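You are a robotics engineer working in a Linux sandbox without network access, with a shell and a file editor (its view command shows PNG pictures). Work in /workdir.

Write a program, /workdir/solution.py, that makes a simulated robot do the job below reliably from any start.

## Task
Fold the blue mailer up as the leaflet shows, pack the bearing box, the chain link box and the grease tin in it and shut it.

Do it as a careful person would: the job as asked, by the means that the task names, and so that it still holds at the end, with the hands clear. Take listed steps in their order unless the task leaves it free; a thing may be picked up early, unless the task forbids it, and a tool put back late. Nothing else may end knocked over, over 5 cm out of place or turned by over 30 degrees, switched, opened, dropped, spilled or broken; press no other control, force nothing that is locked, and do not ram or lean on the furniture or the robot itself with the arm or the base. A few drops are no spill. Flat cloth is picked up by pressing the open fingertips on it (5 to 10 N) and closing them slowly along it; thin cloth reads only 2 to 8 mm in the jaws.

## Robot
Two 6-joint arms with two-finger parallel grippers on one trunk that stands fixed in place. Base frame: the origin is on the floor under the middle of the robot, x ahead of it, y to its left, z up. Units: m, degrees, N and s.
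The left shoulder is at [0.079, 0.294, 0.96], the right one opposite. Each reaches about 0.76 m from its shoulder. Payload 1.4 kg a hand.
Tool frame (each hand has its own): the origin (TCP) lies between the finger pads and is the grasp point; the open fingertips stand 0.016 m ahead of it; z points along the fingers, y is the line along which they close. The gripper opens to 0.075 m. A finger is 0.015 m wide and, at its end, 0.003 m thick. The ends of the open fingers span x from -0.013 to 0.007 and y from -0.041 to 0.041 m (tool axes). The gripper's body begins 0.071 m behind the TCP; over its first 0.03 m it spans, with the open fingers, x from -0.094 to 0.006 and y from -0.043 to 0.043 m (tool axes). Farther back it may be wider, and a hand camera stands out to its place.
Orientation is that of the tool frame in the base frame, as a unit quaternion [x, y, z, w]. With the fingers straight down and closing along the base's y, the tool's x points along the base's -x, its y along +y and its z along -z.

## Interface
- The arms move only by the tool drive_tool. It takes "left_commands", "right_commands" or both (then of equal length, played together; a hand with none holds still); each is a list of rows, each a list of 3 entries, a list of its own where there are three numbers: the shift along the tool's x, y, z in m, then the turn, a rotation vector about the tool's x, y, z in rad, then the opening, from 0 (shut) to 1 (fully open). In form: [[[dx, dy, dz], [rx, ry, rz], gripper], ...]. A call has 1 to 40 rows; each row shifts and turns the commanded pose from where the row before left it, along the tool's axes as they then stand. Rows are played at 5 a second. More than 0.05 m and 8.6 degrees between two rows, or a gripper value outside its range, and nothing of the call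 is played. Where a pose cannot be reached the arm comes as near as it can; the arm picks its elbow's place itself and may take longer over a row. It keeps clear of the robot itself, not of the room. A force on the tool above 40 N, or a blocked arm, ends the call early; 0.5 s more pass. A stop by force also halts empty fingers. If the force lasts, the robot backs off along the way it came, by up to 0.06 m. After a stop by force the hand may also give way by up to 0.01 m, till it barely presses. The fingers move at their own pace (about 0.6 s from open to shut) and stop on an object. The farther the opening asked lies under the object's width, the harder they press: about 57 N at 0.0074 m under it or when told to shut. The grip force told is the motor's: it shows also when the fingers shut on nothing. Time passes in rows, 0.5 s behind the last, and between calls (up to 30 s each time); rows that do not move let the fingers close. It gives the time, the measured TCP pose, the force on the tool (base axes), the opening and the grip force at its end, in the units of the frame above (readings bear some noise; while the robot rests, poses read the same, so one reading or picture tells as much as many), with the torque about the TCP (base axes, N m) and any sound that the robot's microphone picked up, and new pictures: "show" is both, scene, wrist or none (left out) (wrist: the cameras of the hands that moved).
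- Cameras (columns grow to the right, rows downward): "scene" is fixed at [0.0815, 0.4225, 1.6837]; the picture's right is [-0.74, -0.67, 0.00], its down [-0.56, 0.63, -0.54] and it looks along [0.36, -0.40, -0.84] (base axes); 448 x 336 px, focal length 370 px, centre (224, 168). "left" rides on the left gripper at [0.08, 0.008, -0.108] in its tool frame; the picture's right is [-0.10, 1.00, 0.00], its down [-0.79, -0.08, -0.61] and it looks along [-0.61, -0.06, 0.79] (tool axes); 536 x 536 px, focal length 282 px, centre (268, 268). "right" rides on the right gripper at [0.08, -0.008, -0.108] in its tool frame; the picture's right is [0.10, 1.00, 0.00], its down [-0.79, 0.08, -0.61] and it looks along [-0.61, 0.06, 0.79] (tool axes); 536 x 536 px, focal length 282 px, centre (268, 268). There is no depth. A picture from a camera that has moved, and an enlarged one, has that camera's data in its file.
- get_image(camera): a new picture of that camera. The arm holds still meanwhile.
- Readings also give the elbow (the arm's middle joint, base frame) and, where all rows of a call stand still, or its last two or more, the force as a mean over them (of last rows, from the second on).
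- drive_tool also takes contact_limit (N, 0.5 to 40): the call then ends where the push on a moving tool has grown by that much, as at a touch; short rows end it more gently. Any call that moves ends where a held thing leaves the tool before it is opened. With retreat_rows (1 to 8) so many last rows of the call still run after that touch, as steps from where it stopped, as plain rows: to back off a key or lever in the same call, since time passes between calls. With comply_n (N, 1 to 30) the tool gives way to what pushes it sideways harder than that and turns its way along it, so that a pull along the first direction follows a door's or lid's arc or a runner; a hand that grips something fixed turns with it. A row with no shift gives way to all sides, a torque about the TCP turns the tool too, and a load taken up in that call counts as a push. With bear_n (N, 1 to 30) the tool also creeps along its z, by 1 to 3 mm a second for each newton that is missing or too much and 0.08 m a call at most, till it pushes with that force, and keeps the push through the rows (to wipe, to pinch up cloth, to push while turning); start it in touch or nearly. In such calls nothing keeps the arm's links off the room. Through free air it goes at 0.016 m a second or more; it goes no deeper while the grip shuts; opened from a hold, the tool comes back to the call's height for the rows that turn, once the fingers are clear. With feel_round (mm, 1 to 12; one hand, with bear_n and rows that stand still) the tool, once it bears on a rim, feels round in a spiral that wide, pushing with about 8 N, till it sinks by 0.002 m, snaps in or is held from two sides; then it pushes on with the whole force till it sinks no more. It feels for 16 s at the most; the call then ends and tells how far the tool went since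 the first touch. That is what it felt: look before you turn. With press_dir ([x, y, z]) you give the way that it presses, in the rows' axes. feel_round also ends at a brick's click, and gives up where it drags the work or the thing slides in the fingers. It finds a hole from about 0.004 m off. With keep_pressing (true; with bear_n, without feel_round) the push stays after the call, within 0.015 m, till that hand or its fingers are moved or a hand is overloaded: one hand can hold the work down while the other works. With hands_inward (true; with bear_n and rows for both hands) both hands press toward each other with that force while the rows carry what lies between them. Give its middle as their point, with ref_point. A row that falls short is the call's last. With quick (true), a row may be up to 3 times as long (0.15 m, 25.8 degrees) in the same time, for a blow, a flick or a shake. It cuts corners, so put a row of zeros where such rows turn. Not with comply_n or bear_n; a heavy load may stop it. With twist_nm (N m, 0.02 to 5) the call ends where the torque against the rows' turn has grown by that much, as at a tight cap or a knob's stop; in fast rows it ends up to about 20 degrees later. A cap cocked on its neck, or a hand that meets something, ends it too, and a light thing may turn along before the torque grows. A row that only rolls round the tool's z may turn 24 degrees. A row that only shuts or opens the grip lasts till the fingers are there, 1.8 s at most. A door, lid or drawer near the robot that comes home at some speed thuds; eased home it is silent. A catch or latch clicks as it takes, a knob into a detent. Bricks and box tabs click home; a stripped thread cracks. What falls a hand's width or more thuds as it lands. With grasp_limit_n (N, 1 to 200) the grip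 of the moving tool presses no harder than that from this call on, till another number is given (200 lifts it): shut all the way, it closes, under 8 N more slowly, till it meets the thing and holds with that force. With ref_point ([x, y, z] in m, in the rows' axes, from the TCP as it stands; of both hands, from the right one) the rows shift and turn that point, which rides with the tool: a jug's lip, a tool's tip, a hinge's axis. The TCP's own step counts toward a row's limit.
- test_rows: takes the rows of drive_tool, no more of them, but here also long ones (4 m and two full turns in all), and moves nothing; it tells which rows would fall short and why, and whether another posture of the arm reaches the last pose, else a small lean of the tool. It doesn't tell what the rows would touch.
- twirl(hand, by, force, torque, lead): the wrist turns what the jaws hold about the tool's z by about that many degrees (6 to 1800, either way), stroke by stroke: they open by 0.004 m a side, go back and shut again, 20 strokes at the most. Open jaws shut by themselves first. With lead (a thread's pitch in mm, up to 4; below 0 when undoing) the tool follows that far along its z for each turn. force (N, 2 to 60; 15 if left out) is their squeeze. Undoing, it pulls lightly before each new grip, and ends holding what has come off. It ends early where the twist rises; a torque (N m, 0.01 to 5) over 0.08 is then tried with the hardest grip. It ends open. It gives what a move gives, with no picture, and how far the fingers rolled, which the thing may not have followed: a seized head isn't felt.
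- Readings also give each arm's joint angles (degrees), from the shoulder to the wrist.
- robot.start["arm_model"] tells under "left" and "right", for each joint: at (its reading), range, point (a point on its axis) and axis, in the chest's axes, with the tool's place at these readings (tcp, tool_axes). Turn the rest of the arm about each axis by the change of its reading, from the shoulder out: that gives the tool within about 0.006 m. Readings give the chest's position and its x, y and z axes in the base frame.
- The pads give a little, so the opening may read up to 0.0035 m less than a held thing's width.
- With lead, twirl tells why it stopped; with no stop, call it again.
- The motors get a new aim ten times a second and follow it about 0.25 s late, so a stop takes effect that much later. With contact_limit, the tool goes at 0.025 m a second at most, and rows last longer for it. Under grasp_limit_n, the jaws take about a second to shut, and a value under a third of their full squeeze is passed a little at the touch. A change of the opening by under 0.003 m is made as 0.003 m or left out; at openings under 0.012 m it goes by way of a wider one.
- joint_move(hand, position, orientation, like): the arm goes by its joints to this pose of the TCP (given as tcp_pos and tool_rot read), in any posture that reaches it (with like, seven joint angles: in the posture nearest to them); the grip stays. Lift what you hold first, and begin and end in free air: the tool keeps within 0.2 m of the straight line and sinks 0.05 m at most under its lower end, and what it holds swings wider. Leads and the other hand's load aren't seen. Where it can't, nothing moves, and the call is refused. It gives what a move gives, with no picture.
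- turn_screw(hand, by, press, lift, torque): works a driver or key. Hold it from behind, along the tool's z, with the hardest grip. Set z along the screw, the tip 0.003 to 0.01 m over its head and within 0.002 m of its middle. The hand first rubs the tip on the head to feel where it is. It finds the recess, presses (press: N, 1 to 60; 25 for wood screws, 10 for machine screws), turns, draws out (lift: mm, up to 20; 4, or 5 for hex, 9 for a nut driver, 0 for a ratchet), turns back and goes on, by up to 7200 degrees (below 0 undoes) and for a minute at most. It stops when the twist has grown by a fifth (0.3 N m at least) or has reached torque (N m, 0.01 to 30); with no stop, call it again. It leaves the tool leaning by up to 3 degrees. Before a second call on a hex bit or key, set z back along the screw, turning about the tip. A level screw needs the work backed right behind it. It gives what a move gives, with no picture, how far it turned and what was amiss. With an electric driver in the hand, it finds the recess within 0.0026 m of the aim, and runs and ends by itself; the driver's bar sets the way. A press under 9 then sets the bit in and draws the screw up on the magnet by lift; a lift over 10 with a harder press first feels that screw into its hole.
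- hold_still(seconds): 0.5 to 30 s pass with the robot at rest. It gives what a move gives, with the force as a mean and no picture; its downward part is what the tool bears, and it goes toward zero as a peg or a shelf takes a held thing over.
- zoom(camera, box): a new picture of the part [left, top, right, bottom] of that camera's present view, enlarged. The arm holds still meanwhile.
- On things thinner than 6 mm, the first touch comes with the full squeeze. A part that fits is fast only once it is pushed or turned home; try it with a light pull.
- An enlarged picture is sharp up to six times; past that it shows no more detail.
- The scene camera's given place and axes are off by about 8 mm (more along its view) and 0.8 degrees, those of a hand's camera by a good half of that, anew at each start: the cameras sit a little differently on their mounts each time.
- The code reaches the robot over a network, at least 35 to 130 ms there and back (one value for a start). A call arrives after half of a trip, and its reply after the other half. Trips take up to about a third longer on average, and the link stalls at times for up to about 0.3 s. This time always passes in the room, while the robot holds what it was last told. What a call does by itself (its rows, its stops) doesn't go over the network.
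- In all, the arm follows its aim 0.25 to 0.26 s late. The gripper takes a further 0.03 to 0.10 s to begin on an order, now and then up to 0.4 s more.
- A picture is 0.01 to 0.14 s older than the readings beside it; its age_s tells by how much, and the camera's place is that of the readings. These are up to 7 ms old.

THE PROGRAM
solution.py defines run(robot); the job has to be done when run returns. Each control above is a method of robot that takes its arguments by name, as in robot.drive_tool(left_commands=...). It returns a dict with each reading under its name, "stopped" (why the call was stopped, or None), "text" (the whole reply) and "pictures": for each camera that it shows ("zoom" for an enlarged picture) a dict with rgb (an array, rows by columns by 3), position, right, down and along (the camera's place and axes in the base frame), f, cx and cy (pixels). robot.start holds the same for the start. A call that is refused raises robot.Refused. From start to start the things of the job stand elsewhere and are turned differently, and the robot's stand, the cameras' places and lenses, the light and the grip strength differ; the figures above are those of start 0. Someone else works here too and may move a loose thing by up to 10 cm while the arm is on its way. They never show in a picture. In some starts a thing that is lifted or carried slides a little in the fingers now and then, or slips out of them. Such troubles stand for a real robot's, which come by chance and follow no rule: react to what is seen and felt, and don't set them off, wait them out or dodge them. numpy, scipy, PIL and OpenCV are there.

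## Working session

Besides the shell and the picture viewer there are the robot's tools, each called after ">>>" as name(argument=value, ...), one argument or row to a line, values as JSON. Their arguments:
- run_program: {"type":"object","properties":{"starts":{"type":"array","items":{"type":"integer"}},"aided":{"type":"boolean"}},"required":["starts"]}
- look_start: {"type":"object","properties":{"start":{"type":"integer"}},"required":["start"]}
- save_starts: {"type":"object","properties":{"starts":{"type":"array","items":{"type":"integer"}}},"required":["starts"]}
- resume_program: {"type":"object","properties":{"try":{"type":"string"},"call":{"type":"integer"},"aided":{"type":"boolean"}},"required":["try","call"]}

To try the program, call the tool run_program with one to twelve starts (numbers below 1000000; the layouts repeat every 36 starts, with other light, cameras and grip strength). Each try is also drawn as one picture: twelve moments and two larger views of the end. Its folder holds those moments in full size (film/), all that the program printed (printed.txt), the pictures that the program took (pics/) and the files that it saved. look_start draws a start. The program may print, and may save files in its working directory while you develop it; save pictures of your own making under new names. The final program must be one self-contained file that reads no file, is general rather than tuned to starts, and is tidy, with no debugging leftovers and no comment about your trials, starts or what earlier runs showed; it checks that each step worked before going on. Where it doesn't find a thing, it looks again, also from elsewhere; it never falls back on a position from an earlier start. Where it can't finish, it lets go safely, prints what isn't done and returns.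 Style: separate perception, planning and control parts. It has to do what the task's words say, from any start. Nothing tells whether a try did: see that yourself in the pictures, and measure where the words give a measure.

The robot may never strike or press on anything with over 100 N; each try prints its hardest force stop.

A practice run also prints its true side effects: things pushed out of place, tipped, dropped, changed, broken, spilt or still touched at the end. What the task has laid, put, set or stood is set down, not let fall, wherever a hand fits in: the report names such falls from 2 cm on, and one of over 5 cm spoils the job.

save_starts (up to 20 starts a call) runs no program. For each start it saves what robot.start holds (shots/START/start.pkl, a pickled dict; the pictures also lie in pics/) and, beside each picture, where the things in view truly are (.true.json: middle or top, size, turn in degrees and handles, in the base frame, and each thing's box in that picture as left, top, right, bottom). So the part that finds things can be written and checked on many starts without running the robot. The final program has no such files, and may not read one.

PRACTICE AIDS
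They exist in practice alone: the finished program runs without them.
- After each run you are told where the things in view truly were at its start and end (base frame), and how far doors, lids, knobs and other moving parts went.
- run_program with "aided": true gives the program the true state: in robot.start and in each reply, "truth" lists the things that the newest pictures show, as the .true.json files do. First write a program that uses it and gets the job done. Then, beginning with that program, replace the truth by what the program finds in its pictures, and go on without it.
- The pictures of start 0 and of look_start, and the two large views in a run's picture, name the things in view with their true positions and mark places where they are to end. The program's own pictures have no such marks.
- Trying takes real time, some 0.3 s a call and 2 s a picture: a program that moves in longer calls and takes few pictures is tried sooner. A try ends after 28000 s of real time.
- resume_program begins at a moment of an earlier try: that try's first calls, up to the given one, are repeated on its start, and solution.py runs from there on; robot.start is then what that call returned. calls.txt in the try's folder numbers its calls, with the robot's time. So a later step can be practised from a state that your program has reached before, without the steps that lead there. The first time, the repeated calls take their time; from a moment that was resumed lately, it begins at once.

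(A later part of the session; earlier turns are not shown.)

```bash
cd /workdir && cat dev/d_see.py dev/d_spares.py
```

```text
# =============================================================================
# Perception
# =============================================================================

class View:
    """A picture with its lens; pose is the camera's place in the base frame, and slack says
    how many times less sure that is than for an arm that hangs free."""

    def __init__(self, picture, pose=None, blockers=NO_SPHERES, slack=1):
        self.blockers, self.slack = blockers, slack
        self.rgb = np.asarray(picture["rgb"])
        self.f, self.centre = picture["f"], np.array([picture["cx"], picture["cy"]])
        self.size = np.array(self.rgb.shape[1::-1])
        self.pose = picture_pose(picture) if pose is None else pose
        self.smooth = cv2.GaussianBlur(self.rgb.astype("f4"), (0, 0), 0.7)
        r, g, b = np.moveaxis(self.smooth, -1, 0)
        self.blue = ((b - r > 0.21 * b + 4) & (b > g) & (b > 25)).astype("f4")
        self.chroma = b - r

    def taken_from(self, pose, blockers):
        """The same lens at another place, to work out what it would show."""
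        view = copy(self)
        view.pose, view.blockers = pose, blockers
        return view

    def pixels(self, local):
        """Pixels of points given in the camera's frame."""
        return self.centre + self.f * local[..., :2] / np.maximum(local[..., 2:], 1e-3)

    def project(self, points):
        return self.pixels(self.pose.inverse() @ points)

    def shows(self, pixels, border=4):
        return np.all((pixels > border) & (pixels < self.size - border), -1)

    def rays(self, pixels):
        """Rays through these pixels, in the camera's frame, each one unit deep."""
        pixels = np.asarray(pixels, float)
        return np.concatenate([(pixels - self.centre) / self.f, np.ones(pixels.shape[:-1] + (1,))], -1)

    def hidden(self, points):
        """Whether one of the robot's arms stands before these points."""
        sight = points - self.pose.p
        reach = np.linalg.norm(sight, axis=1)[:, None]
        centres = self.blockers[:, :3] - self.pose.p
        along = (sight / reach) @ centres.T
        aside = (centres ** 2).sum(1) - along ** 2
        return ((along > 0.03) & (along < reach) & (aside < (self.blockers[:, 3] + 0.004) ** 2)).any(1)

    def on_plane(self, pixels, height):
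        """Where the rays through these pixels meet the level plane at this height."""
        rays = self.rays(pixels) @ self.pose.R.T
        return self.pose.p + rays * (height - self.pose.p[2]) / np.minimum(rays[..., 2:], -1e-3)

    def pixel_jacobian(self, local):
        """Change of the pixels for a shift of points in the camera's frame."""
        jac = np.zeros((len(local), 2, 3))
        jac[:, 0, 0] = jac[:, 1, 1] = self.f / local[:, 2]
        jac[:, :, 2] = -self.f * local[:, :2] / local[:, 2:] ** 2
        return jac


def sample(image, pixels):
    return map_coordinates(image, [pixels[..., 1] - 0.5, pixels[..., 0] - 0.5], order=1, mode="nearest")


def edge_normals(view, local, along, outward):
    """Unit normals in the picture of edges given in the camera's frame."""
    jac = view.pixel_jacobian(local)
    tangent = np.einsum("nij,nj->ni", jac, along)
    normal = np.c_[tangent[:, 1], -tangent[:, 0]]
    normal /= np.linalg.norm(normal, axis=1)[:, None] + 1e-9
    return normal * np.sign(np.einsum("ni,nij,nj->n", normal, jac, outward))[:, None], jac


def find_rim(view, pixels, normal, reach):
    """Along each normal, the offset at which blue card gives way to the bench."""
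    red, blue = view.smooth[..., 0], view.smooth[..., 2]
    step = 0.25 if reach < 5 else 0.5
    offsets = np.arange(-reach, reach + 0.01, step)
    n = normal[:, None]
    line = pixels[:, None] + offsets[:, None] * n
    if reach >= 5:
        score = sample(view.blue, line - 1.5 * n) - sample(view.blue, line + 1.5 * n)
        score *= sample(red, line + 5 * n) > sample(blue, line + 5 * n) * 0.95
        score *= 16 * (1 - 0.4 * np.abs(offsets) / reach)
    else:
        score = sample(blue, line - 0.6 * n) - sample(blue, line + 0.6 * n)
    rows, best = np.arange(len(pixels)), score.argmax(1)
    found = (score[rows, best] > 7) & (best > 0) & (best < len(offsets) - 1) & view.shows(pixels)
    offset = offsets[best]
    if reach < 5:
        k = np.clip(best, 1, len(offsets) - 2)
        a, b, c = score[rows, k - 1], score[rows, k], score[rows, k + 1]
        offset = offset + step * np.clip(0.5 * (a - c) / (a - 2 * b + c - 1e-9), -1, 1)
        edge = pixels + offset[:, None] * normal
        found &= sample(view.blue, edge - 2.5 * normal) > 0.9
        found &= sample(red, edge + 2.5 * normal) > 0.85 * sample(blue, edge + 2.5 * normal)
    return offset, found


def fit_flat_blank(view, guess):
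    """The camera's pose in the flat blank's frame and its information matrix, or None."""
    points, outward = FLAT_RIM
    camera = guess
    for reach in (40, 25, 14, 8, 5, 4, 2.5, 2.5):
        to_camera = camera.inverse()
        local = to_camera @ points
        normal, jac = edge_normals(view, local, np.cross(outward, EZ) @ camera.R, outward @ camera.R)
        offset, found = find_rim(view, view.pixels(local), normal, reach)
        found &= local[:, 2] > 0.03
        if found.sum() < 40:
            return None
        slope = -np.einsum("ni,nij->nj", normal, jac)[found] @ to_camera.R
        rows = np.c_[slope, np.cross(points[found] - camera.p, slope)]
        step, scale = np.zeros(6), max(0.4, reach / 6)
        for k in range(6):
            weight = 1 / (1 + ((offset[found] - rows @ step) / (scale * (4 if k < 2 else 1))) ** 2)
            info = rows.T @ (rows * weight[:, None])
            step = np.linalg.solve(info + np.diag([1e3] * 3 + [1e2] * 3), rows.T @ (weight * offset[found]))
        camera = Pose(camera.p + step[:3], exp_rot(step[3:]) @ camera.R)
    close = np.abs(offset[found] - rows @ step) < 0.6
    if close.sum() < 60 or close.mean() < 0.75:
        return None
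    return camera, info / 0.6 ** 2


def locate_flat_blank(views, height):
    """A rough pose of the flat blank from a search over the whole bench, or None."""
    cell = 0.005
    xs, ys = np.arange(-0.1, 1.1, cell), np.arange(-0.6, 0.9, cell)
    grid = np.stack(np.meshgrid(xs, ys, [height], indexing="ij"), -1)[:, :, 0]
    evidence = np.zeros(grid.shape[:2], "f4")
    for view in views:
        pixels = view.project(grid)
        seen = view.shows(pixels, 1)
        bench = (view.smooth[..., 0] > 1.12 * view.smooth[..., 2] + 2).astype("f4")
        evidence += seen * (sample(view.blue, pixels) - sample(bench, pixels))
    evidence = np.clip(evidence, -1, 1)
    half, best = 66, (0.0, None)
    for yaw in np.arange(-180, 180, 3.0):
        shape = np.zeros((2 * half + 1,) * 2, "u1")
        for panel in PANELS.values():
            corners = (panel.outline @ turn(EZ, yaw).T)[:, 1::-1] / cell + half
            cv2.fillPoly(shape, [np.round(corners * 16).astype("i4")], 1, shift=4)
        template = 2.0 * shape - cv2.dilate(shape, np.ones((9, 9), "u1"))
        score = cv2.matchTemplate(evidence, template.astype("f4"), cv2.TM_CCORR) / np.abs(template).sum()
        i, j = np.unravel_index(score.argmax(), score.shape)
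        if score[i, j] > best[0]:
            best = score[i, j], Pose(grid[i + half, j + half], turn(EZ, yaw))
    return best[1] if best[0] > 0.3 else None


class EdgeSet:
    """The borders between blue and not blue that a view should show of the mailer."""

    def __init__(self, view, camera, mailer, names=PANELS):
        owners = np.array([name for name in names for _ in EDGES[name][0]])
        points = np.vstack([mailer.panels[name] @ EDGES[name][0] for name in names])
        along = np.vstack([EDGES[name][1] @ mailer.panels[name].R.T for name in names])
        local = camera.inverse() @ points
        keep = (local[:, 2] > 0.04) & view.shows(view.pixels(local)) & ~view.hidden(points)
        owners, points, along, local = owners[keep], points[keep], along[keep], local[keep]
        pixels, jac = view.pixels(local), view.pixel_jacobian(local) @ camera.R.T
        tangent = np.einsum("nij,nj->ni", jac, along)
        length = np.linalg.norm(tangent, axis=1)
        normal = np.c_[tangent[:, 1], -tangent[:, 0]] / (length[:, None] + 1e-9)
        probes = np.vstack([pixels + k * normal for k in (0, -2.2, -0.5, 0.5, 2.2)])
        depth, blue = mailer.cast(camera.p, view.rays(probes) @ camera.R.T)
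        depth, blue = depth.reshape(5, -1), blue.reshape(5, -1)
        keep = (depth[0] > local[:, 2] - 0.003) & (length * local[:, 2] > 0.25 * view.f)
        keep &= (blue[1] == blue[2]) & (blue[2] != blue[3]) & (blue[3] == blue[4])
        self.view, self.owners, self.points, self.pixels = view, owners[keep], points[keep], pixels[keep]
        self.normal = normal[keep] * np.where(blue[1][keep], 1, -1)[:, None]
        self.slope = np.einsum("ni,nij->nj", self.normal, jac[keep])

    def search(self, reach):
        """Along each normal, the offset in pixels of the border that the picture shows."""
        offsets = np.arange(-reach - 1, reach + 1.01, 0.5)
        line = self.pixels[:, None] + offsets[:, None] * self.normal[:, None]
        chroma, blue = sample(self.view.chroma, line), sample(self.view.blue, line)
        drop = chroma[:, :-4] - chroma[:, 4:]
        drop *= (blue[:, :-4] > 0.5) & (chroma[:, 4:] < 0.62 * chroma[:, :-4])
        offsets = offsets[2:-2]
        score = np.sqrt(np.maximum(drop, 0)) * (1 - 0.45 * np.abs(offsets) / reach)
        rows, best = np.arange(len(line)), score.argmax(1)
        around = np.clip(best[:, None] + np.arange(-2, 3), 0, len(offsets) - 1)
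        weight = np.maximum(chroma[:, 1:-3] - chroma[:, 3:-1], 0)[rows[:, None], around] ** 2 + 1e-6
        return (weight * offsets[around]).sum(1) / weight.sum(1), drop[rows, best] > 9

    def support(self, reach=2.0):
        offset, found = self.search(reach + 1)
        return found & (np.abs(offset) < reach)


class Sighting:
    """A fit of the mailer to some views: its merit, the share of its edges that show, and
    how unsure, in degrees, each fitted crease and, in m, its place still are."""

    def __init__(self, mailer, edge_sets, doubt, shift):
        self.mailer, self.doubt, self.shift = mailer, doubt, shift
        self.owners = np.concatenate([edges.owners for edges in edge_sets])
        self.shown = np.concatenate([edges.support() for edges in edge_sets])
        self.merit = self.shown.sum() - 0.5 * np.sum(~self.shown)

    def share(self, name=None):
        """The share of the edges that show, of those that move with this crease or of all."""
        chosen = self.shown[np.isin(self.owners, carried_by(name))] if name else self.shown
        return chosen.sum() / (len(chosen) + 2)

    def is_lost(self):
        return len(self.shown) > 80 and self.share() < 0.3

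    def unsure(self, spread):
        """Those of the creases in spread, and the floor, that the pictures leave in doubt."""
        names = [name for name, doubt in self.doubt.items()
                 if spread[name] > 3 and (doubt > 2.5 or self.share(name) < 0.5)]
        return names + ["floor"] * bool(self.share() < 0.55 or self.shift > 0.002)


def pixel_rates(mailer, names, owners, points, slope):
    """How edge points move in the picture as the mailer shifts and turns and these creases bend."""
    rates = [slope[:, 0], slope[:, 1], np.cross(points - mailer.pose.p, slope)[:, 2]]
    for name in names:
        hinges = [mailer.crease(panel) for panel in PANELS if crease_of(panel) == name]
        rates.append(np.isin(owners, carried_by(name)) * sum(np.cross(points - hinge, slope) @ axis for hinge, axis in hinges))
    return np.transpose(rates)


def fit_mailer(views, guess, spread, shift=0.01, reaches=(24, 14, 8, 5, 3, 3), panels=PANELS):
    """Fits the mailer's place, and the creases named in spread (degrees), to these panels' edges."""
    names = list(spread)
    first = 3 + len(names)
    firmness = 1 / np.r_[shift, shift, 8 * shift, np.radians(list(spread.values())),
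                         np.kron([view.slack for view in views], [0.0006] * 3 + [np.radians(0.2)] * 3)] ** 2
    change = np.zeros(len(firmness))

    def state():
        pose = Pose(guess.pose.p + [*change[:2], 0], exp_rot(change[2] * EZ) @ guess.pose.R)
        bends = {name: guess.angles[name] + np.degrees(d) for name, d in zip(names, change[3:])}
        fitted = Mailer(pose, guess.angles | bends)
        cameras = [Pose(view.pose.p + d[:3], exp_rot(d[3:]) @ view.pose.R)
                   for view, d in zip(views, change[first:].reshape(-1, 6))]
        return fitted, [EdgeSet(view, camera, fitted, panels) for view, camera in zip(views, cameras)]

    for reach in reaches:
        mailer, edge_sets = state()
        rows, misses = [], []
        for k, edges in enumerate(edge_sets):
            offset, found = edges.search(reach)
            points, slope = edges.points[found], edges.slope[found]
            block = np.zeros((len(points), len(change)))
            block[:, :first] = pixel_rates(mailer, names, edges.owners[found], points, slope)
            block[:, first + 6 * k:first + 6 * k + 6] = -np.c_[slope, np.cross(points - edges.view.pose.p, slope)]
            rows.append(block)
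            misses.append(offset[found])
        rows, misses = np.vstack(rows), np.concatenate(misses)
        step, scale = np.zeros(len(change)), max(0.7, reach / 5)
        for k in range(7):
            weight = 1 / (1 + ((misses - rows @ step) / (scale * max(1, 4 - k))) ** 2) / (2 * scale) ** 2
            info = rows.T @ (rows * weight[:, None]) + np.diag(firmness)
            step = np.linalg.solve(info, rows.T @ (weight * misses) - firmness * change)
        change += step
    sigma = np.sqrt(np.diag(np.linalg.inv(info)))
    return Sighting(*state(), dict(zip(names, np.degrees(sigma[3:]))), max(*sigma[:2], sigma[2] / 8))


def scan_crease(views, mailer, name, spread):
    """The mailer with this crease at the angle, near the present one, at which its edges show best."""
    def merit(bent):
        total = -0.7 * ((bent.angles[name] - mailer.angles[name]) / spread) ** 2
        for view in views:
            offset, found = EdgeSet(view, view.pose, bent).search(6)
            total += np.sum(found / (1 + (offset / 3) ** 2) - 0.3)
        return total

    pace = 2.0 if len(carried_by(name)) > 1 else 4.0
    angles = mailer.angles[name] + np.arange(-2.5 * spread, 2.5 * spread + 1, pace)
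    return max((mailer.bent({name: angle}) for angle in angles), key=merit)


def track_mailer(views, guess, spread, shift=0.01):
    """Finds the mailer near a guess; the creases with a wide spread are searched one by one."""
    loose = [name for name in CREASES if spread.get(name, 0) > 6]
    steady = [name for name in PANELS if not set(lineage(name)) & set(loose)]
    plain = fit_mailer(views, guess, spread, shift)
    if not loose:
        return plain
    mailer = fit_mailer(views, guess, {n: s for n, s in spread.items() if n in steady}, shift, panels=steady).mailer
    for name in loose:
        mailer = scan_crease(views, mailer, name, spread[name])
    return max(plain, fit_mailer(views, mailer, spread, shift, (8, 5, 3, 3)), key=lambda seen: seen.merit)


def search_mailer(views, guess):
    """The mailer, shaped as guessed, at the place round about where it covers the most blue."""
    points = guess.pose.inverse() @ guess.cloud()[::13]
    shifts = np.c_[np.mgrid[-0.144:0.15:0.012, -0.144:0.15:0.012].reshape(2, -1).T, np.zeros(625)]
    poses = [Pose(guess.pose.p, turn(EZ, yaw) @ guess.pose.R) for yaw in range(-60, 61, 6)]
    scores = np.zeros((len(poses), len(shifts)))
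    for view in views:
        grid = np.mgrid[2:view.size[0]:4, 2:view.size[1]:4].T
        hidden = view.hidden(view.on_plane(grid, BENCH + WALL).reshape(-1, 3)).reshape(grid.shape[:2])
        blue = view.blue[2::4, 2::4]
        evidence = np.pad(cv2.GaussianBlur(blue - (1 - blue) * ~hidden, (0, 0), 1), 1)
        for score, pose in zip(scores, poses):
            score += sample(evidence, view.project(pose @ points + shifts[:, None]) / 4 + 1).sum(1)
    turned, shifted = np.unravel_index(scores.argmax(), scores.shape)
    return guess.placed(poses[turned].shifted(shifts[shifted]))


FINGERTIPS = np.array([[0.0052, -0.039, 0.0158], [0.0052, 0.039, 0.0158]])


def find_fingertips(views, mount):
    """Pixels of the two open fingertips: they are what stays dark in all these pictures."""
    brightest = np.max([view.smooth[..., 2] for view in views], 0)
    tips = []
    for expected in views[0].pixels(mount.inverse() @ FINGERTIPS):
        left, top = (expected - [40, 45]).astype(int)
        patch = cv2.resize(brightest[top:top + 100, left:left + 80], None, fx=4, fy=4,
                           interpolation=cv2.INTER_CUBIC)
        light, dark = np.median(patch[:60]), np.percentile(patch[-60:], 10)
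        labels = cv2.connectedComponents((patch < (light + dark) / 2).astype("u1"))[1]
        rows, columns = np.nonzero(labels == np.bincount(labels[-1][labels[-1] > 0], minlength=2).argmax())
        if light < 1.4 * dark or len(rows) == 0 or rows.min() < 4 or np.sum(rows == rows.min() + 12) > 44:
            return None
        tips.append([left + (columns[rows < rows.min() + 6].mean() + 0.5) / 4, top + rows.min() / 4])
    return np.array(tips)


class Calibration:
    """Finds both arms' errors, and the flat blank's place, from hand-camera pictures of it."""

    SCATTER = np.diag([0.0005 ** 2] * 3 + [np.radians(0.2) ** 2] * 3)

    def __init__(self, models, blank):
        self.models, self.blank = models, blank
        self.sightings, self.tips, self.misfits = [], {}, []
        for model in models.values():
            model.errors = ArmModel.PRIOR.copy()

    def add(self, hand, q, way, view):
        """Takes in a picture from this posture; False if the blank does not show in it as expected."""
        fit = fit_flat_blank(view, self.blank.inverse() @ view.pose)
        if fit is None:
            return False
        camera, info = fit
        lever = np.eye(6)
        lever[:3, 3:] = skew(camera.R @ [0, 0, 0.14])
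        covariance = np.linalg.inv(info) + lever @ self.SCATTER @ lever.T
        self.sightings.append((hand, q, way, camera, np.linalg.cholesky(np.linalg.inv(covariance)).T))
        self._solve()
        return True

    def add_fingertips(self, hand, views):
        tips = find_fingertips(views, self.models[hand].mount)
        if tips is not None:
            self.tips[hand] = views[0], tips
            self._solve()

    def is_sound(self):
        """Whether each arm has enough pictures that agree, the newest among them."""
        agreeing = [sighting[0] for sighting, misfit in zip(self.sightings, self.misfits) if misfit < 2.5]
        return min(map(agreeing.count, HANDS)) >= 6 and self.misfits[-1] < 2.5

    def _sighting_rows(self, hand, q, way, camera, whiten):
        model = self.models[hand]
        ours, seen = model.camera(q, way), self.blank @ camera
        rows = np.zeros((6, 63))
        first = 30 * HANDS.index(hand)
        rows[:, first:first + 30] = model.camera_jacobian(q, way)
        rows[:2, 60:62] = -np.eye(2)
        rows[:, 62] = -np.r_[np.cross(EZ, seen.p - self.blank.p), EZ]
        whiten = whiten @ np.kron(np.eye(2), self.blank.R.T)
        return whiten @ rows, whiten @ np.r_[seen.p - ours.p, log_rot(seen.R @ ours.R.T)]

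    def _tip_rows(self, hand):
        view, pixels = self.tips[hand]
        mount = self.models[hand].true_mount()
        local = mount.inverse() @ FINGERTIPS
        rows = np.zeros((4, 63))
        first = 30 * HANDS.index(hand) + 12
        for i, jac in enumerate(view.pixel_jacobian(local)):
            rows[2 * i:2 * i + 2, first:first + 6] = jac @ mount.R.T @ np.c_[skew(FINGERTIPS[i] - mount.p), -np.eye(3)]
        return rows / 0.4, (pixels - view.pixels(local)).ravel() / 0.4

    def _solve(self):
        firmness = np.r_[1 / ArmModel.SPREAD ** 2, 1 / ArmModel.SPREAD ** 2, np.ones(3)]
        for round_ in range(5):
            drift = np.concatenate([ArmModel.PRIOR - self.models[hand].errors for hand in HANDS])
            info, pull = np.diag(firmness), firmness * np.r_[drift, np.zeros(3)]
            blocks = [self._sighting_rows(*sighting) for sighting in self.sightings]
            self.misfits = [np.linalg.norm(miss) / np.sqrt(6) for _, miss in blocks]
            for rows, miss in blocks + [self._tip_rows(hand) for hand in self.tips]:
                weight = 1.0 if round_ < 2 else 1 / (1 + np.mean(miss ** 2) / 4)
                info += weight * rows.T @ rows
                pull += weight * rows.T @ miss
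            step = np.linalg.solve(info, pull)
            for i, hand in enumerate(HANDS):
                self.models[hand].errors += step[30 * i:30 * i + 30]
            self.blank = Pose(self.blank.p + [*step[60:62], 0], exp_rot(step[62] * EZ) @ self.blank.R)


def colour_mask(view, colour):
    """Where the picture shows red, green or yellow; the bench's own brown sets the balance."""
    r, g, b = np.moveaxis(np.log(view.smooth + 8), -1, 0)
    green, warm = g - (r + b) / 2, r - b
    bench = (warm > 0.15) & (r > g) & (g > b)
    green -= np.median(green[bench]) - 0.04 if bench.sum() > 3000 else 0.0
    mask = {"red": (green < -0.11) & (warm > 0.25), "green": (green > 0.12) & (g > r + 0.12) & (g > b),
            "yellow": (green > 0.15) & (r > g - 0.1) & (warm > 0.3)}[colour]
    _, labels, stats, _ = cv2.connectedComponentsWithStats(mask.astype("u1"))
    return (mask & (stats[labels, cv2.CC_STAT_AREA] > 30)).astype("u1")


class SpareWindow:
    """The part of a picture round one blob of a spare's colour."""

    def __init__(self, view, spare, mask, centre):
        self.view, self.spare = view, spare
        self.middle = view.on_plane(centre, SPARE_LEVEL + spare.size[2] / 2)
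        pixel = np.linalg.norm(self.middle - view.pose.p) / view.f
        reach = int(0.085 / pixel)
        self.corner, self.size = centre.astype(int) - reach, 2 * reach
        pixels = self.corner + 0.5 + np.mgrid[:self.size, :self.size].T
        places = view.on_plane(pixels, self.middle[2])
        self.open = view.shows(pixels, 0) & ~view.hidden(places.reshape(-1, 3)).reshape(self.size, -1)
        self.colour = sample(mask, pixels) * (np.linalg.norm(places - self.middle, axis=2) < 0.075).astype("u1")
        if spare.faces:
            closed = cv2.morphologyEx(self.colour, cv2.MORPH_CLOSE, np.ones((3, 3), "u1"))
            for rim in cv2.findContours(closed, cv2.RETR_CCOMP, cv2.CHAIN_APPROX_SIMPLE)[0]:
                if cv2.contourArea(rim) * pixel ** 2 < 2.5e-4:
                    cv2.drawContours(self.colour, [rim], 0, 1, -1)
        elif self.colour.any():
            cv2.fillConvexPoly(self.colour, cv2.convexHull(cv2.findNonZero(self.colour)), 1)

    def pose(self, x):
        return Pose([self.middle[0] + x[0] * MM, self.middle[1] + x[1] * MM, SPARE_LEVEL], turn(EZ, x[2]))

    def misfit(self, x, label):
        """The share by which the colour that the spare would show here misses the colour seen."""
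        canvas = np.zeros((2 * self.size,) * 2, "u1")
        for points, value in ((self.spare.corners, 255), (self.spare.label, 0))[:1 + label]:
            pixels = (self.view.project(self.pose(x) @ points) - self.corner) * 2 - 0.5
            cv2.fillConvexPoly(canvas, cv2.convexHull(np.round(pixels * 8).astype("i4")), value, shift=3)
        drawn = cv2.resize(canvas, (self.size,) * 2, interpolation=cv2.INTER_AREA)
        common = np.sum(drawn * (self.colour * self.open))
        return 1 - common / (np.sum(drawn * self.open) + 255 * np.sum(self.colour * self.open) - common + 0.03 * drawn.sum() + 1)

    def label_shows(self, x):
        """The share of the label's rim at which the picture gets darker outward."""
        rim, outward = (np.array(a) for a in zip(*outline_samples(self.spare.label, 0.004)))
        inner, outer = (sample(self.view.smooth[..., 2], self.view.project(self.pose(x) @ (rim + k * outward)))
                        for k in (-0.002, 0.004))
        return np.mean(inner > 1.15 * outer + 2)

    def fit(self, label):
        """The best pose, with the label up or down, and its merit from 0 to 1."""
        def merit(x):
            return 1 - self.misfit(x, label) - (0.3 * (1 - self.label_shows(x)) if label else 0.1 * self.spare.faces)

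        guesses = [np.r_[(turn(EZ, yaw) @ self.spare.label.mean(0))[:2] / MM * k * label, yaw]
                   for yaw in range(0, 360, 20 if self.spare.faces else 360) for k in (0.8, 0, -0.8)]
        fits = [minimize(self.misfit, x, (label,), "Nelder-Mead",
                         options={"initial_simplex": x + np.vstack([np.diag([3, 3, 8]), np.zeros(3)]), "xatol": 0.3}).x
                for x in sorted(guesses, key=lambda x: self.misfit(x, label))[:6 if label else 2]]
        best = max(fits, key=merit)
        return self.pose(best), merit(best)


def find_spare(view, spare):
    """The spare's pose on the bench; None if it is not in view."""
    mask = colour_mask(view, spare.colour)
    _, labels, stats, centres = cv2.connectedComponentsWithStats(cv2.dilate(mask, np.ones((5, 5), "u1")))
    fits = []
    for k in 1 + np.argsort(-stats[1:, cv2.CC_STAT_AREA])[:8]:
        place = view.on_plane(centres[k], SPARE_LEVEL)
        area = mask[labels == k].sum() * (np.linalg.norm(place - view.pose.p) / view.f) ** 2
        if 0.1 < area / np.prod(spare.size[:2]) < 3.5 and 0.15 < place[0] < 0.7 and place[1] > -0.53:
            window = SpareWindow(view, spare, mask, centres[k])
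            fits += [window.fit(label) for label in (True, False)[not spare.faces:]]
    pose, merit = max(fits, key=lambda fit: fit[1], default=(None, 0))
    return pose if merit > 0.5 else None
```

```bash
cd /workdir && cat dev/e_plan.py dev/e_tpack.py dev/e_ulid.py
```

```text
# =============================================================================
# Planning: free space
# =============================================================================

class Step:
    """A true tool pose to pass, with the gap of the fingers (m), the force to exert (N)
    and the bends that the mailer should then have."""

    def __init__(self, pose, gap=None, force=(0, 0, 0), speed=None, bends=None):
        self.pose, self.gap, self.force = pose, gap, np.array(force, float)
        self.speed, self.bends, self.fits = speed, bends, True

    def moved(self, motion):
        return Step(motion @ self.pose, self.gap, motion.R @ self.force, self.speed, self.bends)


def _hand_spheres():
    """Spheres that fill the shut hand (x, y, z, radius), and how each moves with the gap."""
    spheres = []
    for height, thick, width in ((2, 3, 12), (8, 4, 18), (15, 5, 24), (24, 6.5, 32),
                                 (35, 10, 42), (49, 14, 56), (66, 21, 84)):
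        for x in np.linspace(6 - thick / 2, 6 - width + thick / 2, int(np.ceil(width / max(thick, 7)))):
            spheres += [(x, side * thick / 2, 16 - height, thick / 2, side / 2) for side in (1, -1)]
    spheres += [(x, y, -88, 19, 0) for x in (-77, -44, -11) for y in (-28, 0, 28)]
    spheres += [(-44, 0, -122, 34, 0), (-44, 0, -160, 34, 0),
                (88, 0, -116, 20, 0), (55, 0, -128, 10, 0), (20, 0, -138, 12, 0)]
    spheres = np.array(spheres, float)
    return spheres[:, :4] * MM, spheres[:, 4]


HAND_SPHERES, HAND_SLIDE = _hand_spheres()
FINGER_END = np.count_nonzero(HAND_SPHERES[:, 2] > -0.012)


def arm_spheres(model, q, gap):
    """Spheres round the hand and the arm, from the fingertips to the elbow."""
    return _spheres(model.tool(q), model.chain.forward(q)[1], gap)


def _spheres(tool, joints, gap):
    hand = tool @ (HAND_SPHERES[:, :3] + np.outer(HAND_SLIDE * gap, EY))
    _, shoulder, elbow, wrist, knuckle, _ = joints
    links = [np.r_[knuckle, 0.052], np.r_[(knuckle + wrist) / 2, 0.05], np.r_[(shoulder + elbow) / 2, 0.045]]
    links += [np.r_[wrist + (elbow - wrist) * k, 0.054] for k in (0, 0.25, 0.5, 0.75, 1)]
    return np.vstack([np.c_[hand, HAND_SPHERES[:, 3]], links])


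def outside(*excess):
    return np.linalg.norm(np.maximum(excess, 0), axis=0)


def body_clearance(chain, q, gap):
    """How far this command keeps off those that the robot refuses: near its shelf, shoulder or upper arm."""
    tool, joints, _ = chain.forward(q)
    spheres = _spheres(tool, joints, gap)[:len(HAND_SPHERES) + 2]
    centres, radii = spheres[:, :3], np.maximum(spheres[:, 3], 0.02 * (np.arange(len(spheres)) > FINGER_END))
    shelf = outside(centres[:, 0] - 0.16, centres[:, 2] - 0.85)
    shoulder = outside(np.linalg.norm(centres[:, :2] - joints[0, :2], axis=1), centres[:, 2] - 0.93) - 0.045
    upper = joints[2] - joints[1]
    nearest = joints[1] + np.outer(np.clip((centres - joints[1]) @ upper / (upper @ upper), 0, 1), upper)
    return (np.min([shelf, shoulder, np.linalg.norm(centres - nearest, axis=1) - 0.042], 0) - radii).min() - 0.008


class Room:
    """The bench, the walls, and on the right the tray, the leaflet behind it and the rack beside it.

    tray: where the spares were first seen, which tells how far off the leaflet and the rack must be;
    spares: the poses of those that are in the way."""

    def __init__(self, tray=(), spares=None):
        self.clutter, self.leaflet, self.rack, self.things = 0.025, 0.49, -0.58, None
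        if len(tray) == len(SPARES):
            self.clutter, self.leaflet = 0.004, max(0.49, max(x for x, _, _ in tray) + 0.055)
            self.rack = min(-0.41, min(y for _, y, _ in tray) - 0.14)
        if spares:
            self.things = cKDTree(np.vstack([pose @ spare.cloud for spare, pose in spares.items()]))

    def clearance(self, spheres):
        x, y, z, radius = spheres.T
        tray = outside(y, z - BENCH - self.clutter)
        if self.things:
            tray = np.minimum(tray, self.things.query(spheres[:, :3])[0] - 0.004)
        leaflet = outside(y - 0.07, 0.85 * (self.leaflet - x) + 0.52 * (z - BENCH), z - 1.02)
        rack = outside(y - self.rack, 0.36 - x)
        return np.min([z - BENCH, 0.72 - x, 0.64 - y, y + 0.58, tray, leaflet, rack], 0) - radius


ROOM = Room()


def sphere_distances(ours, theirs):
    if len(theirs) == 0:
        return np.full(len(ours), np.inf)
    between = np.linalg.norm(ours[:, None, :3] - theirs[:, :3], axis=2)
    return (between - theirs[:, 3]).min(1) - ours[:, 3]


class Space:
    """What an arm has to keep clear of: the room, card, and the other arm's spheres."""

    ARM_MARGIN = 0.018

    def __init__(self, cloud, other=NO_SPHERES, room=ROOM):
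        self.tree, self.other, self.room = cKDTree(cloud), other, room

    def clearance(self, spheres, touching=False):
        """The least distance to anything; when touching, the fingers' ends may meet card and bench."""
        card = self.tree.query(spheres[:, :3], distance_upper_bound=0.1)[0] - CARD / 2 - spheres[:, 3]
        room = self.room.clearance(spheres)
        if touching:
            card[:FINGER_END] = np.inf
            room[:FINGER_END] = 3 * room[:FINGER_END] + 0.012
        return min(card.min(), room.min(), self.arm_clearance(spheres))

    def arm_clearance(self, spheres):
        return sphere_distances(spheres, self.other).min() - self.ARM_MARGIN


def find_posture(model, pose, near=None):
    """Joint angles for a true tool pose, or None."""
    bearing = np.radians(heading(pose.p - model.chain.points[0])) * np.sign(model.chain.axes[0, 2])
    seeds = [np.r_[bearing, np.radians([35, 90, 55, 90, roll])] for roll in (-60, 60)]
    for seed in seeds if near is None else [near]:
        q, miss = model.solve(pose, seed)
        if miss < 5e-4 and body_clearance(model.chain, q, 0.03) > 0:
            return q
    return None


def posture_for(model, pose):
    q = find_posture(model, pose)
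    if q is None:
        raise JobFailed(f"the arm cannot reach {np.round(pose.p, 3)}")
    return q


def joint_margin(model, q):
    """Degrees to the nearest joint limit."""
    return np.degrees(min((q - model.chain.limits[:, 0]).min(), (model.chain.limits[:, 1] - q).min()))


def find_route(model, start, goal, gap, space, load=np.zeros((0, 3)), margin=0.015):
    """Postures that lead from start to goal through free space; load: points of a held thing, in the tool's frame."""
    def room_at(q):
        held = np.c_[model.tool(q) @ load, np.full(len(load), 0.006)]
        return min(space.clearance(np.vstack([held, arm_spheres(model, q, gap)])), body_clearance(model.chain, q, gap) + 0.005)

    leeway = [(q, min(margin, room_at(q) - 0.002)) for q in (start, goal)]

    def free(a, b):
        for k in np.linspace(0, 1, int(np.degrees(np.abs(b - a).max()) / 2) + 2)[1:]:
            q = a + (b - a) * k
            needed = min(least + 0.06 * np.abs(q - end).max() for end, least in leeway)
            if room_at(q) < min(margin, needed):
                return False
        return True

    def ways_out(q):
        pose, out = model.tool(q), [q]
        for shift in (-0.05 * pose.R[:, 2], 0.06 * EZ, -0.1 * pose.R[:, 2], 0.12 * EZ):
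            backed = find_posture(model, pose.shifted(shift), q)
            if backed is not None and free(q, backed):
                out.append(backed)
        return out

    if free(start, goal):
        return [goal]
    exits, entries = ways_out(start), ways_out(goal)
    pairs = [(a, b) for a in exits for b in entries]
    for a, b in sorted(pairs, key=lambda ab: np.abs(ab[0] - start).sum() + np.abs(ab[1] - goal).sum()):
        if free(a, b):
            return [a, b, goal]
    chance = np.random.default_rng(0)
    low, high = model.chain.limits.T
    for attempt in range(300):
        a, b = pairs[chance.integers(len(pairs))]
        via = a + (b - a) * chance.uniform(0, 1, 6) + chance.normal(0, 0.1 + attempt / 500, 6)
        via = np.clip(via - [0, chance.uniform(0, 0.6), 0, 0, 0, 0], low + 0.1, high - 0.1)
        if room_at(via) > margin and free(a, via) and free(via, b):
            return [a, via, b, goal]
    raise JobFailed("there is no free way for the arm")


class Stroke:
    """Steps for one hand, in named parts, checked for reach and room; it may touch the handled panels."""

    def __init__(self, handled=(), **parts):
        self.handled, self.parts, self.grips, self.clasps, self.design = handled, parts, {}, False, None
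        self.postures, self.spheres, self.merit = [], [], -np.inf

    def steps(self):
        return [step for part in self.parts.values() for step in part]

    def rate(self, model, space_at, to_beat=-np.inf):
        """The merit is the least of all margins, in mm of room or degrees of joint range."""
        q, gap, bends, merit = None, 0.0, {}, np.inf
        for step in self.steps():
            q = find_posture(model, step.pose, q) if step.fits else None
            if q is None:
                return
            gap, bends = gap if step.gap is None else step.gap, step.bends or bends
            spheres = arm_spheres(model, q, gap)
            space = space_at(bends, self.handled)
            room = space.clearance(spheres, touching=True)
            self.postures.append(q)
            self.spheres.append(spheres)
            command = q + model.chain.lead(q, step.force)
            if step.force.any():
                self.spheres.append(arm_spheres(model, command, gap))
                room = min(room, space.arm_clearance(self.spheres[-1]))
            merit = min(merit, room / MM + 6, body_clearance(model.chain, command, gap) / MM,
                        joint_margin(model, q), (np.degrees(q[2]) - 22) / 1.5)
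            if merit <= to_beat:
                return
        self.merit = merit

    def push(self):
        """The strongest level force."""
        return max((step.force for step in self.steps()), key=lambda force: np.linalg.norm(force[:2]))

    def swept(self):
        """Spheres round all the room that the arm takes on its way."""
        spheres = np.vstack(self.spheres)
        return spheres[np.unique(np.round(spheres / 0.004), axis=0, return_index=True)[1]]


def spaces(mailer, others=NO_SPHERES):
    """Gives the Space for any bends of this mailer."""
    space = cache(lambda bends, handled: Space(mailer.bent(dict(bends)).cloud(handled), others))
    return lambda bends, handled: space(tuple(bends.items()), handled)


def spaces_beside(mailer, work):
    """Gives the Space that another hand's stroke, and the card that it moves, leave free."""
    shapes = [mailer.bent(dict(bends)) for bends in {tuple((step.bends or {}).items()) for step in work.steps()}]
    space = cache(lambda handled: Space(np.vstack([shape.cloud(handled) for shape in [mailer, *shapes]]), work.swept()))
    return lambda bends, handled: space(handled)


def drawn_up(design, mailer):
    """A design makes a stroke for a mailer; the stroke keeps its design."""
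    stroke = design(mailer)
    stroke.design = design
    return stroke


def choose_stroke(model, mailer, designs, space_at, enough=12.0):
    """Of these ways to do a thing, the first with enough margin, or else the one with the most; None if none works."""
    best = None
    for design in designs:
        stroke = drawn_up(design, mailer)
        stroke.rate(model, space_at, best.merit if best else 0.0)
        if stroke.merit > (best.merit if best else 0.0):
            best = stroke
            if best.merit >= enough:
                break
    return best




PACK_PLACES = [bench_place(*place) for place in ((0.37, 0.12, 0), (0.37, 0.15, 0), (0.345, 0.15, 0), (0.39, 0.13, 15),
                                                 (0.33, 0.17, -10), (0.35, 0.17, 20), (0.35, 0.185, 0))]
LOOKOUTS = [(0.41, -0.22), (0.36, -0.1), (0.4, -0.34), (0.5, -0.2), (0.3, -0.25), (0.3, 0.05)]


def overhead_posture(model, hand, target, space):
    """A posture from which the hand's camera looks steeply down at the target, or None."""
    for slant, lean, swing, height in product((20, 30), (0, 15), (0, -30, 30, -60, 60), (0.29, 0.25)):
        R = leaning(hand, target, lean, swing)
        sight = turn(EZ, heading(target - SHOULDERS[hand]) + swing) @ turn(EY, -slant) @ -EZ
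        q = find_posture(model, at(R, target - height * sight, model.mount.p))
        if q is not None and joint_margin(model, q) > 5:
            if space.clearance(arm_spheres(model, q, FULL_GAP)) > 0.025:
                return q
    return None


def pack_stroke(spare, pose, quarter, lean, cant, yaw, mailer):
    """Takes a spare by two of its sides, and sets it down in its slot in the mailer.

    quarter: how the hand is turned on the spare; yaw: how it is turned in the mailer."""
    grip = at(turn(EZ, quarter) @ turn(EX, -cant) @ turn(EY, -lean) @ DOWN, [0, 0, 0.0135], np.array([-0.002, 0, 0.008]))
    width = spare.width(quarter)
    taken, laid = pose @ grip, mailer.pose @ Pose(spare.slot, turn(EZ, yaw - quarter)) @ grip
    wide, loose = min(width + 0.022, FULL_GAP), width + 0.007
    stroke = Stroke(
        approach=[Step(taken.shifted(0.07 * EZ), gap=wide), Step(taken.shifted(0.028 * EZ))],
        grasp=[Step(taken, speed=0.025)] + [Step(taken, gap=width - 0.01)] * 14,
        lift=[Step(taken.shifted(0.01 * EZ), speed=0.02), Step(taken.shifted(0.1 * EZ))],
        carry=[Step(laid.shifted(0.1 * EZ))],
        lower=[Step(laid.shifted(0.07 * EZ)), Step(laid.shifted(0.035 * EZ)), Step(laid.shifted(0.01 * EZ))],
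        lay=[Step(laid, speed=0.012), Step(laid, force=-1.5 * EZ)],
        leave=[Step(laid, gap=loose)] * 6 + [Step(laid.shifted(0.03 * EZ)), Step(laid.shifted(0.09 * EZ))])
    stroke.grips, stroke.width, stroke.load = dict.fromkeys(stroke.parts, 10), width, grip.inverse() @ spare.cloud[::5]
    return stroke


def pack_designs(spare, pose):
    """The middle spare is set down first, so only there have the fingers room on both its sides."""
    quarters = (0, 180, 90, 270) if spare.faces else range(0, 360, 30)
    ways = [(quarter, 4, 83) for quarter in quarters] if spare.slot[1] else [(0, 0, 0), (180, 0, 0)]
    leans = {-1: (17, 22, 12), 0: (31, 27, 23), 1: (24, 20, 28)}[np.sign(spare.slot[1])]
    return [partial(pack_stroke, spare, pose, quarter, lean, cant, yaw) for lean in leans for quarter, cant, yaw in ways]


LID_PLACE, TUCK_PLACE = bench_place(0.398, 0.11, 0), bench_place(0.385, 0.12, -21)
TUCK_CREASE = PANELS["tuck"].hinge[0]


def through(points, pace):
    """Pairs of angles along straight lines through these points."""
    return [np.array(a) + k * np.subtract(b, a) for a, b in zip(points, points[1:])
            for k in np.linspace(0, 1, 2 + int(np.abs(np.subtract(b, a)).max() / pace))[1:]]


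def tuck_bend_stroke(along, slant, flip, top, back, mailer):
    """Pinches the tuck flap from above and turns it over, while the lid leans back by so much."""
    now, lid = mailer.angles["tuck"], mailer.angles["lid"]
    grip = at(tool_axes(turn(EZ, -slant) @ -EX, flip * EY), [TUCK_CREASE + 0.024, along, -CARD / 2])

    def held(angle, **more):
        bends = {"tuck": angle, "lid": lid - back * np.clip((angle - 60) / (top - 60), 0, 1)}
        return Step(mailer.bent(bends).panels["tuck"] @ grip, bends=bends, **more)

    start, last = held(now), held(rest_angle(top))
    out = Pose(-(0.016 + 0.033 / np.cos(np.radians(slant))) * EZ)
    return Stroke(
        handled=("tuck",),
        approach=[Step(start.pose @ out @ Pose(-0.01 * EZ), gap=0.03), Step(start.pose @ out)],
        grasp=[start] + [Step(start.pose, gap=0.0)] * 6,
        work=[held(angle) for angle in np.linspace(now, top, 12)[1:]] + [held(top)],
        back=[held(angle) for angle in np.linspace(top, last.bends["tuck"], 6)[1:]],
        release=[Step(last.pose, gap=0.03)] * 3,
        leave=[Step(last.pose @ out, bends=last.bends)])


def tuck_bend_designs():
    return [partial(tuck_bend_stroke, along, slant, flip, top, back)
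            for top, back in ((120, 22), (112, 28)) for slant in (36, 44, 28)
            for along in (0.0, -0.02, 0.02) for flip in (-1, 1)]


def astride_lid(mailer, opening, angle, lean, tilt, flip):
    """The bends for this opening and angle of the tuck flap, and for jaws astride the crease
    between the two: their orientation, their lower corner, and the way from the near finger to the far one."""
    R, corner = pusher(mailer.pose.R[:, 0], lean, tilt, flip)
    bends = {"lid": 180 - mailer.angles["back"] - opening, "tuck": angle}
    return bends, R, corner * [1, 0, 1], R[:, 1] * np.sign(corner[1])


def tuck_in_stroke(along, lean, flip, mailer):
    """The near fingertip, on the tuck flap, lowers the lid and pushes the flap in over the
    front wall; the far one, on the lid, then sends it down behind that wall."""
    def step(opening, angle, radius, tilt, down=0.0, behind=0.0, **more):
        bends, R, corner, across = astride_lid(mailer, opening, angle, lean, tilt, flip)
        shape = mailer.bent(bends)
        lid, point = shape.panels["lid"], shape.panels["tuck"] @ [TUCK_CREASE + radius, along, -CARD - behind]
        depth = (point - lid @ [TUCK_CREASE, along, -CARD]) @ lid.R[:, 2]
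        gap = np.clip(depth / max(-across @ lid.R[:, 2], 0.1), 0.02, 0.068)
        levers = [np.cross(axis, point - hinge) for hinge, axis in map(shape.crease, bends)]
        force = np.linalg.pinv(levers) @ [spring_moment(name, bends[name], mailer.angles[name]) for name in bends]
        return Step(at(R, point + across * gap / 2, corner), gap=gap, bends=bends,
                    force=force * (behind == 0) - down * EZ, **more)

    now, opening = mailer.angles["tuck"], mailer.opening()
    bent, start = max(now + 14, 76), step(opening, now, 0.038, 0, behind=0.012)
    lowered, over, inside = (42, bent, 0.038, 0, 0), (37, 119, 0.03, 26, 0), (17, 110, 0.022, 28, 3)
    return Stroke(
        handled=("lid", "tuck"),
        approach=[Step(start.pose.shifted(0.015 * EZ), gap=start.gap), start],
        work=[step(opening, now, 0.038, 0)]
        + [step(*angles, 0.038, 0) for angles in through([(opening, now), (max(opening - 8, 42), bent), (42, bent)], 8)]
        + [step(*state, speed=0.02) for state in through([lowered, (39, 100, 0.034, 14, 0), over], 6)],
        insert=[step(*state, speed=0.02) for state in through([over, inside], 5)])


def shut_stroke(along, lean, flip, mailer):
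    """The far fingertip presses the lid home, while the near one goes down outside the front wall."""
    def step(opening, tilt, force, behind=0.0, **more):
        bends, R, corner, across = astride_lid(mailer, opening, 90 + opening / 2, lean, tilt, flip)
        lid = mailer.bent(bends).panels["lid"]
        return Step(at(R, lid @ [0.202, along, -CARD - behind] - across * 0.028, corner),
                    gap=0.056, bends=bends, force=force * lid.R[:, 2], **more)

    opening = np.clip(mailer.opening(), 0, 20)
    return Stroke(
        handled=("lid", "tuck"),
        approach=[step(opening, 20, 0, 0.04), step(opening, 20, 0, 0.01)],
        work=[step(opening, 20, 3, speed=0.02)] + [step(opening * k, 14, 4, speed=0.02) for k in (0.65, 0.3, 0)]
        + [step(0, 14, force) for force in (7, 10, 13, 14, 14)],
        leave=[step(0, 14, force, behind) for force, behind in ((7, 0), (0, 0), (0, 0.01), (0, 0.1))])


def lid_designs(stroke):
    return [partial(stroke, along, lean, flip) for along in (-0.01, -0.03, 0.01) for lean in (40, 32, 46) for flip in (-1, 1)]


def steady_stroke(side, along, lean, tilt, flip, mailer, force, push):
    """The shut fingertips press on the top of a side wall, outside the lid's way."""
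    wall = Swing(mailer, sided("outer", side), side * along)
    R, corner = pusher(-wall.out, lean, tilt, flip)
    top = at(R, wall.point(90, 0.0635, 0.0025), corner * [1, 0, 1])
    return Stroke(
        handled=side_panels(side),
        approach=[Step(top @ Pose(-0.04 * EZ), gap=0.0), Step(top.shifted(0.008 * EZ))],
        press=[Step(top, speed=0.015)] + [Step(top, force=-force * k * EZ) for k in (0.25, 0.5, 0.75, 1)],
        brace=[Step(top, force=bracing(push, -force))])


def steady_designs(side, **more):
    return [partial(steady_stroke, side, along, lean, tilt, flip, **more)
            for along in (0.0, 0.015, -0.015) for tilt in (26, 32) for lean in (0, 12, 24) for flip in (-1, 1)]
```

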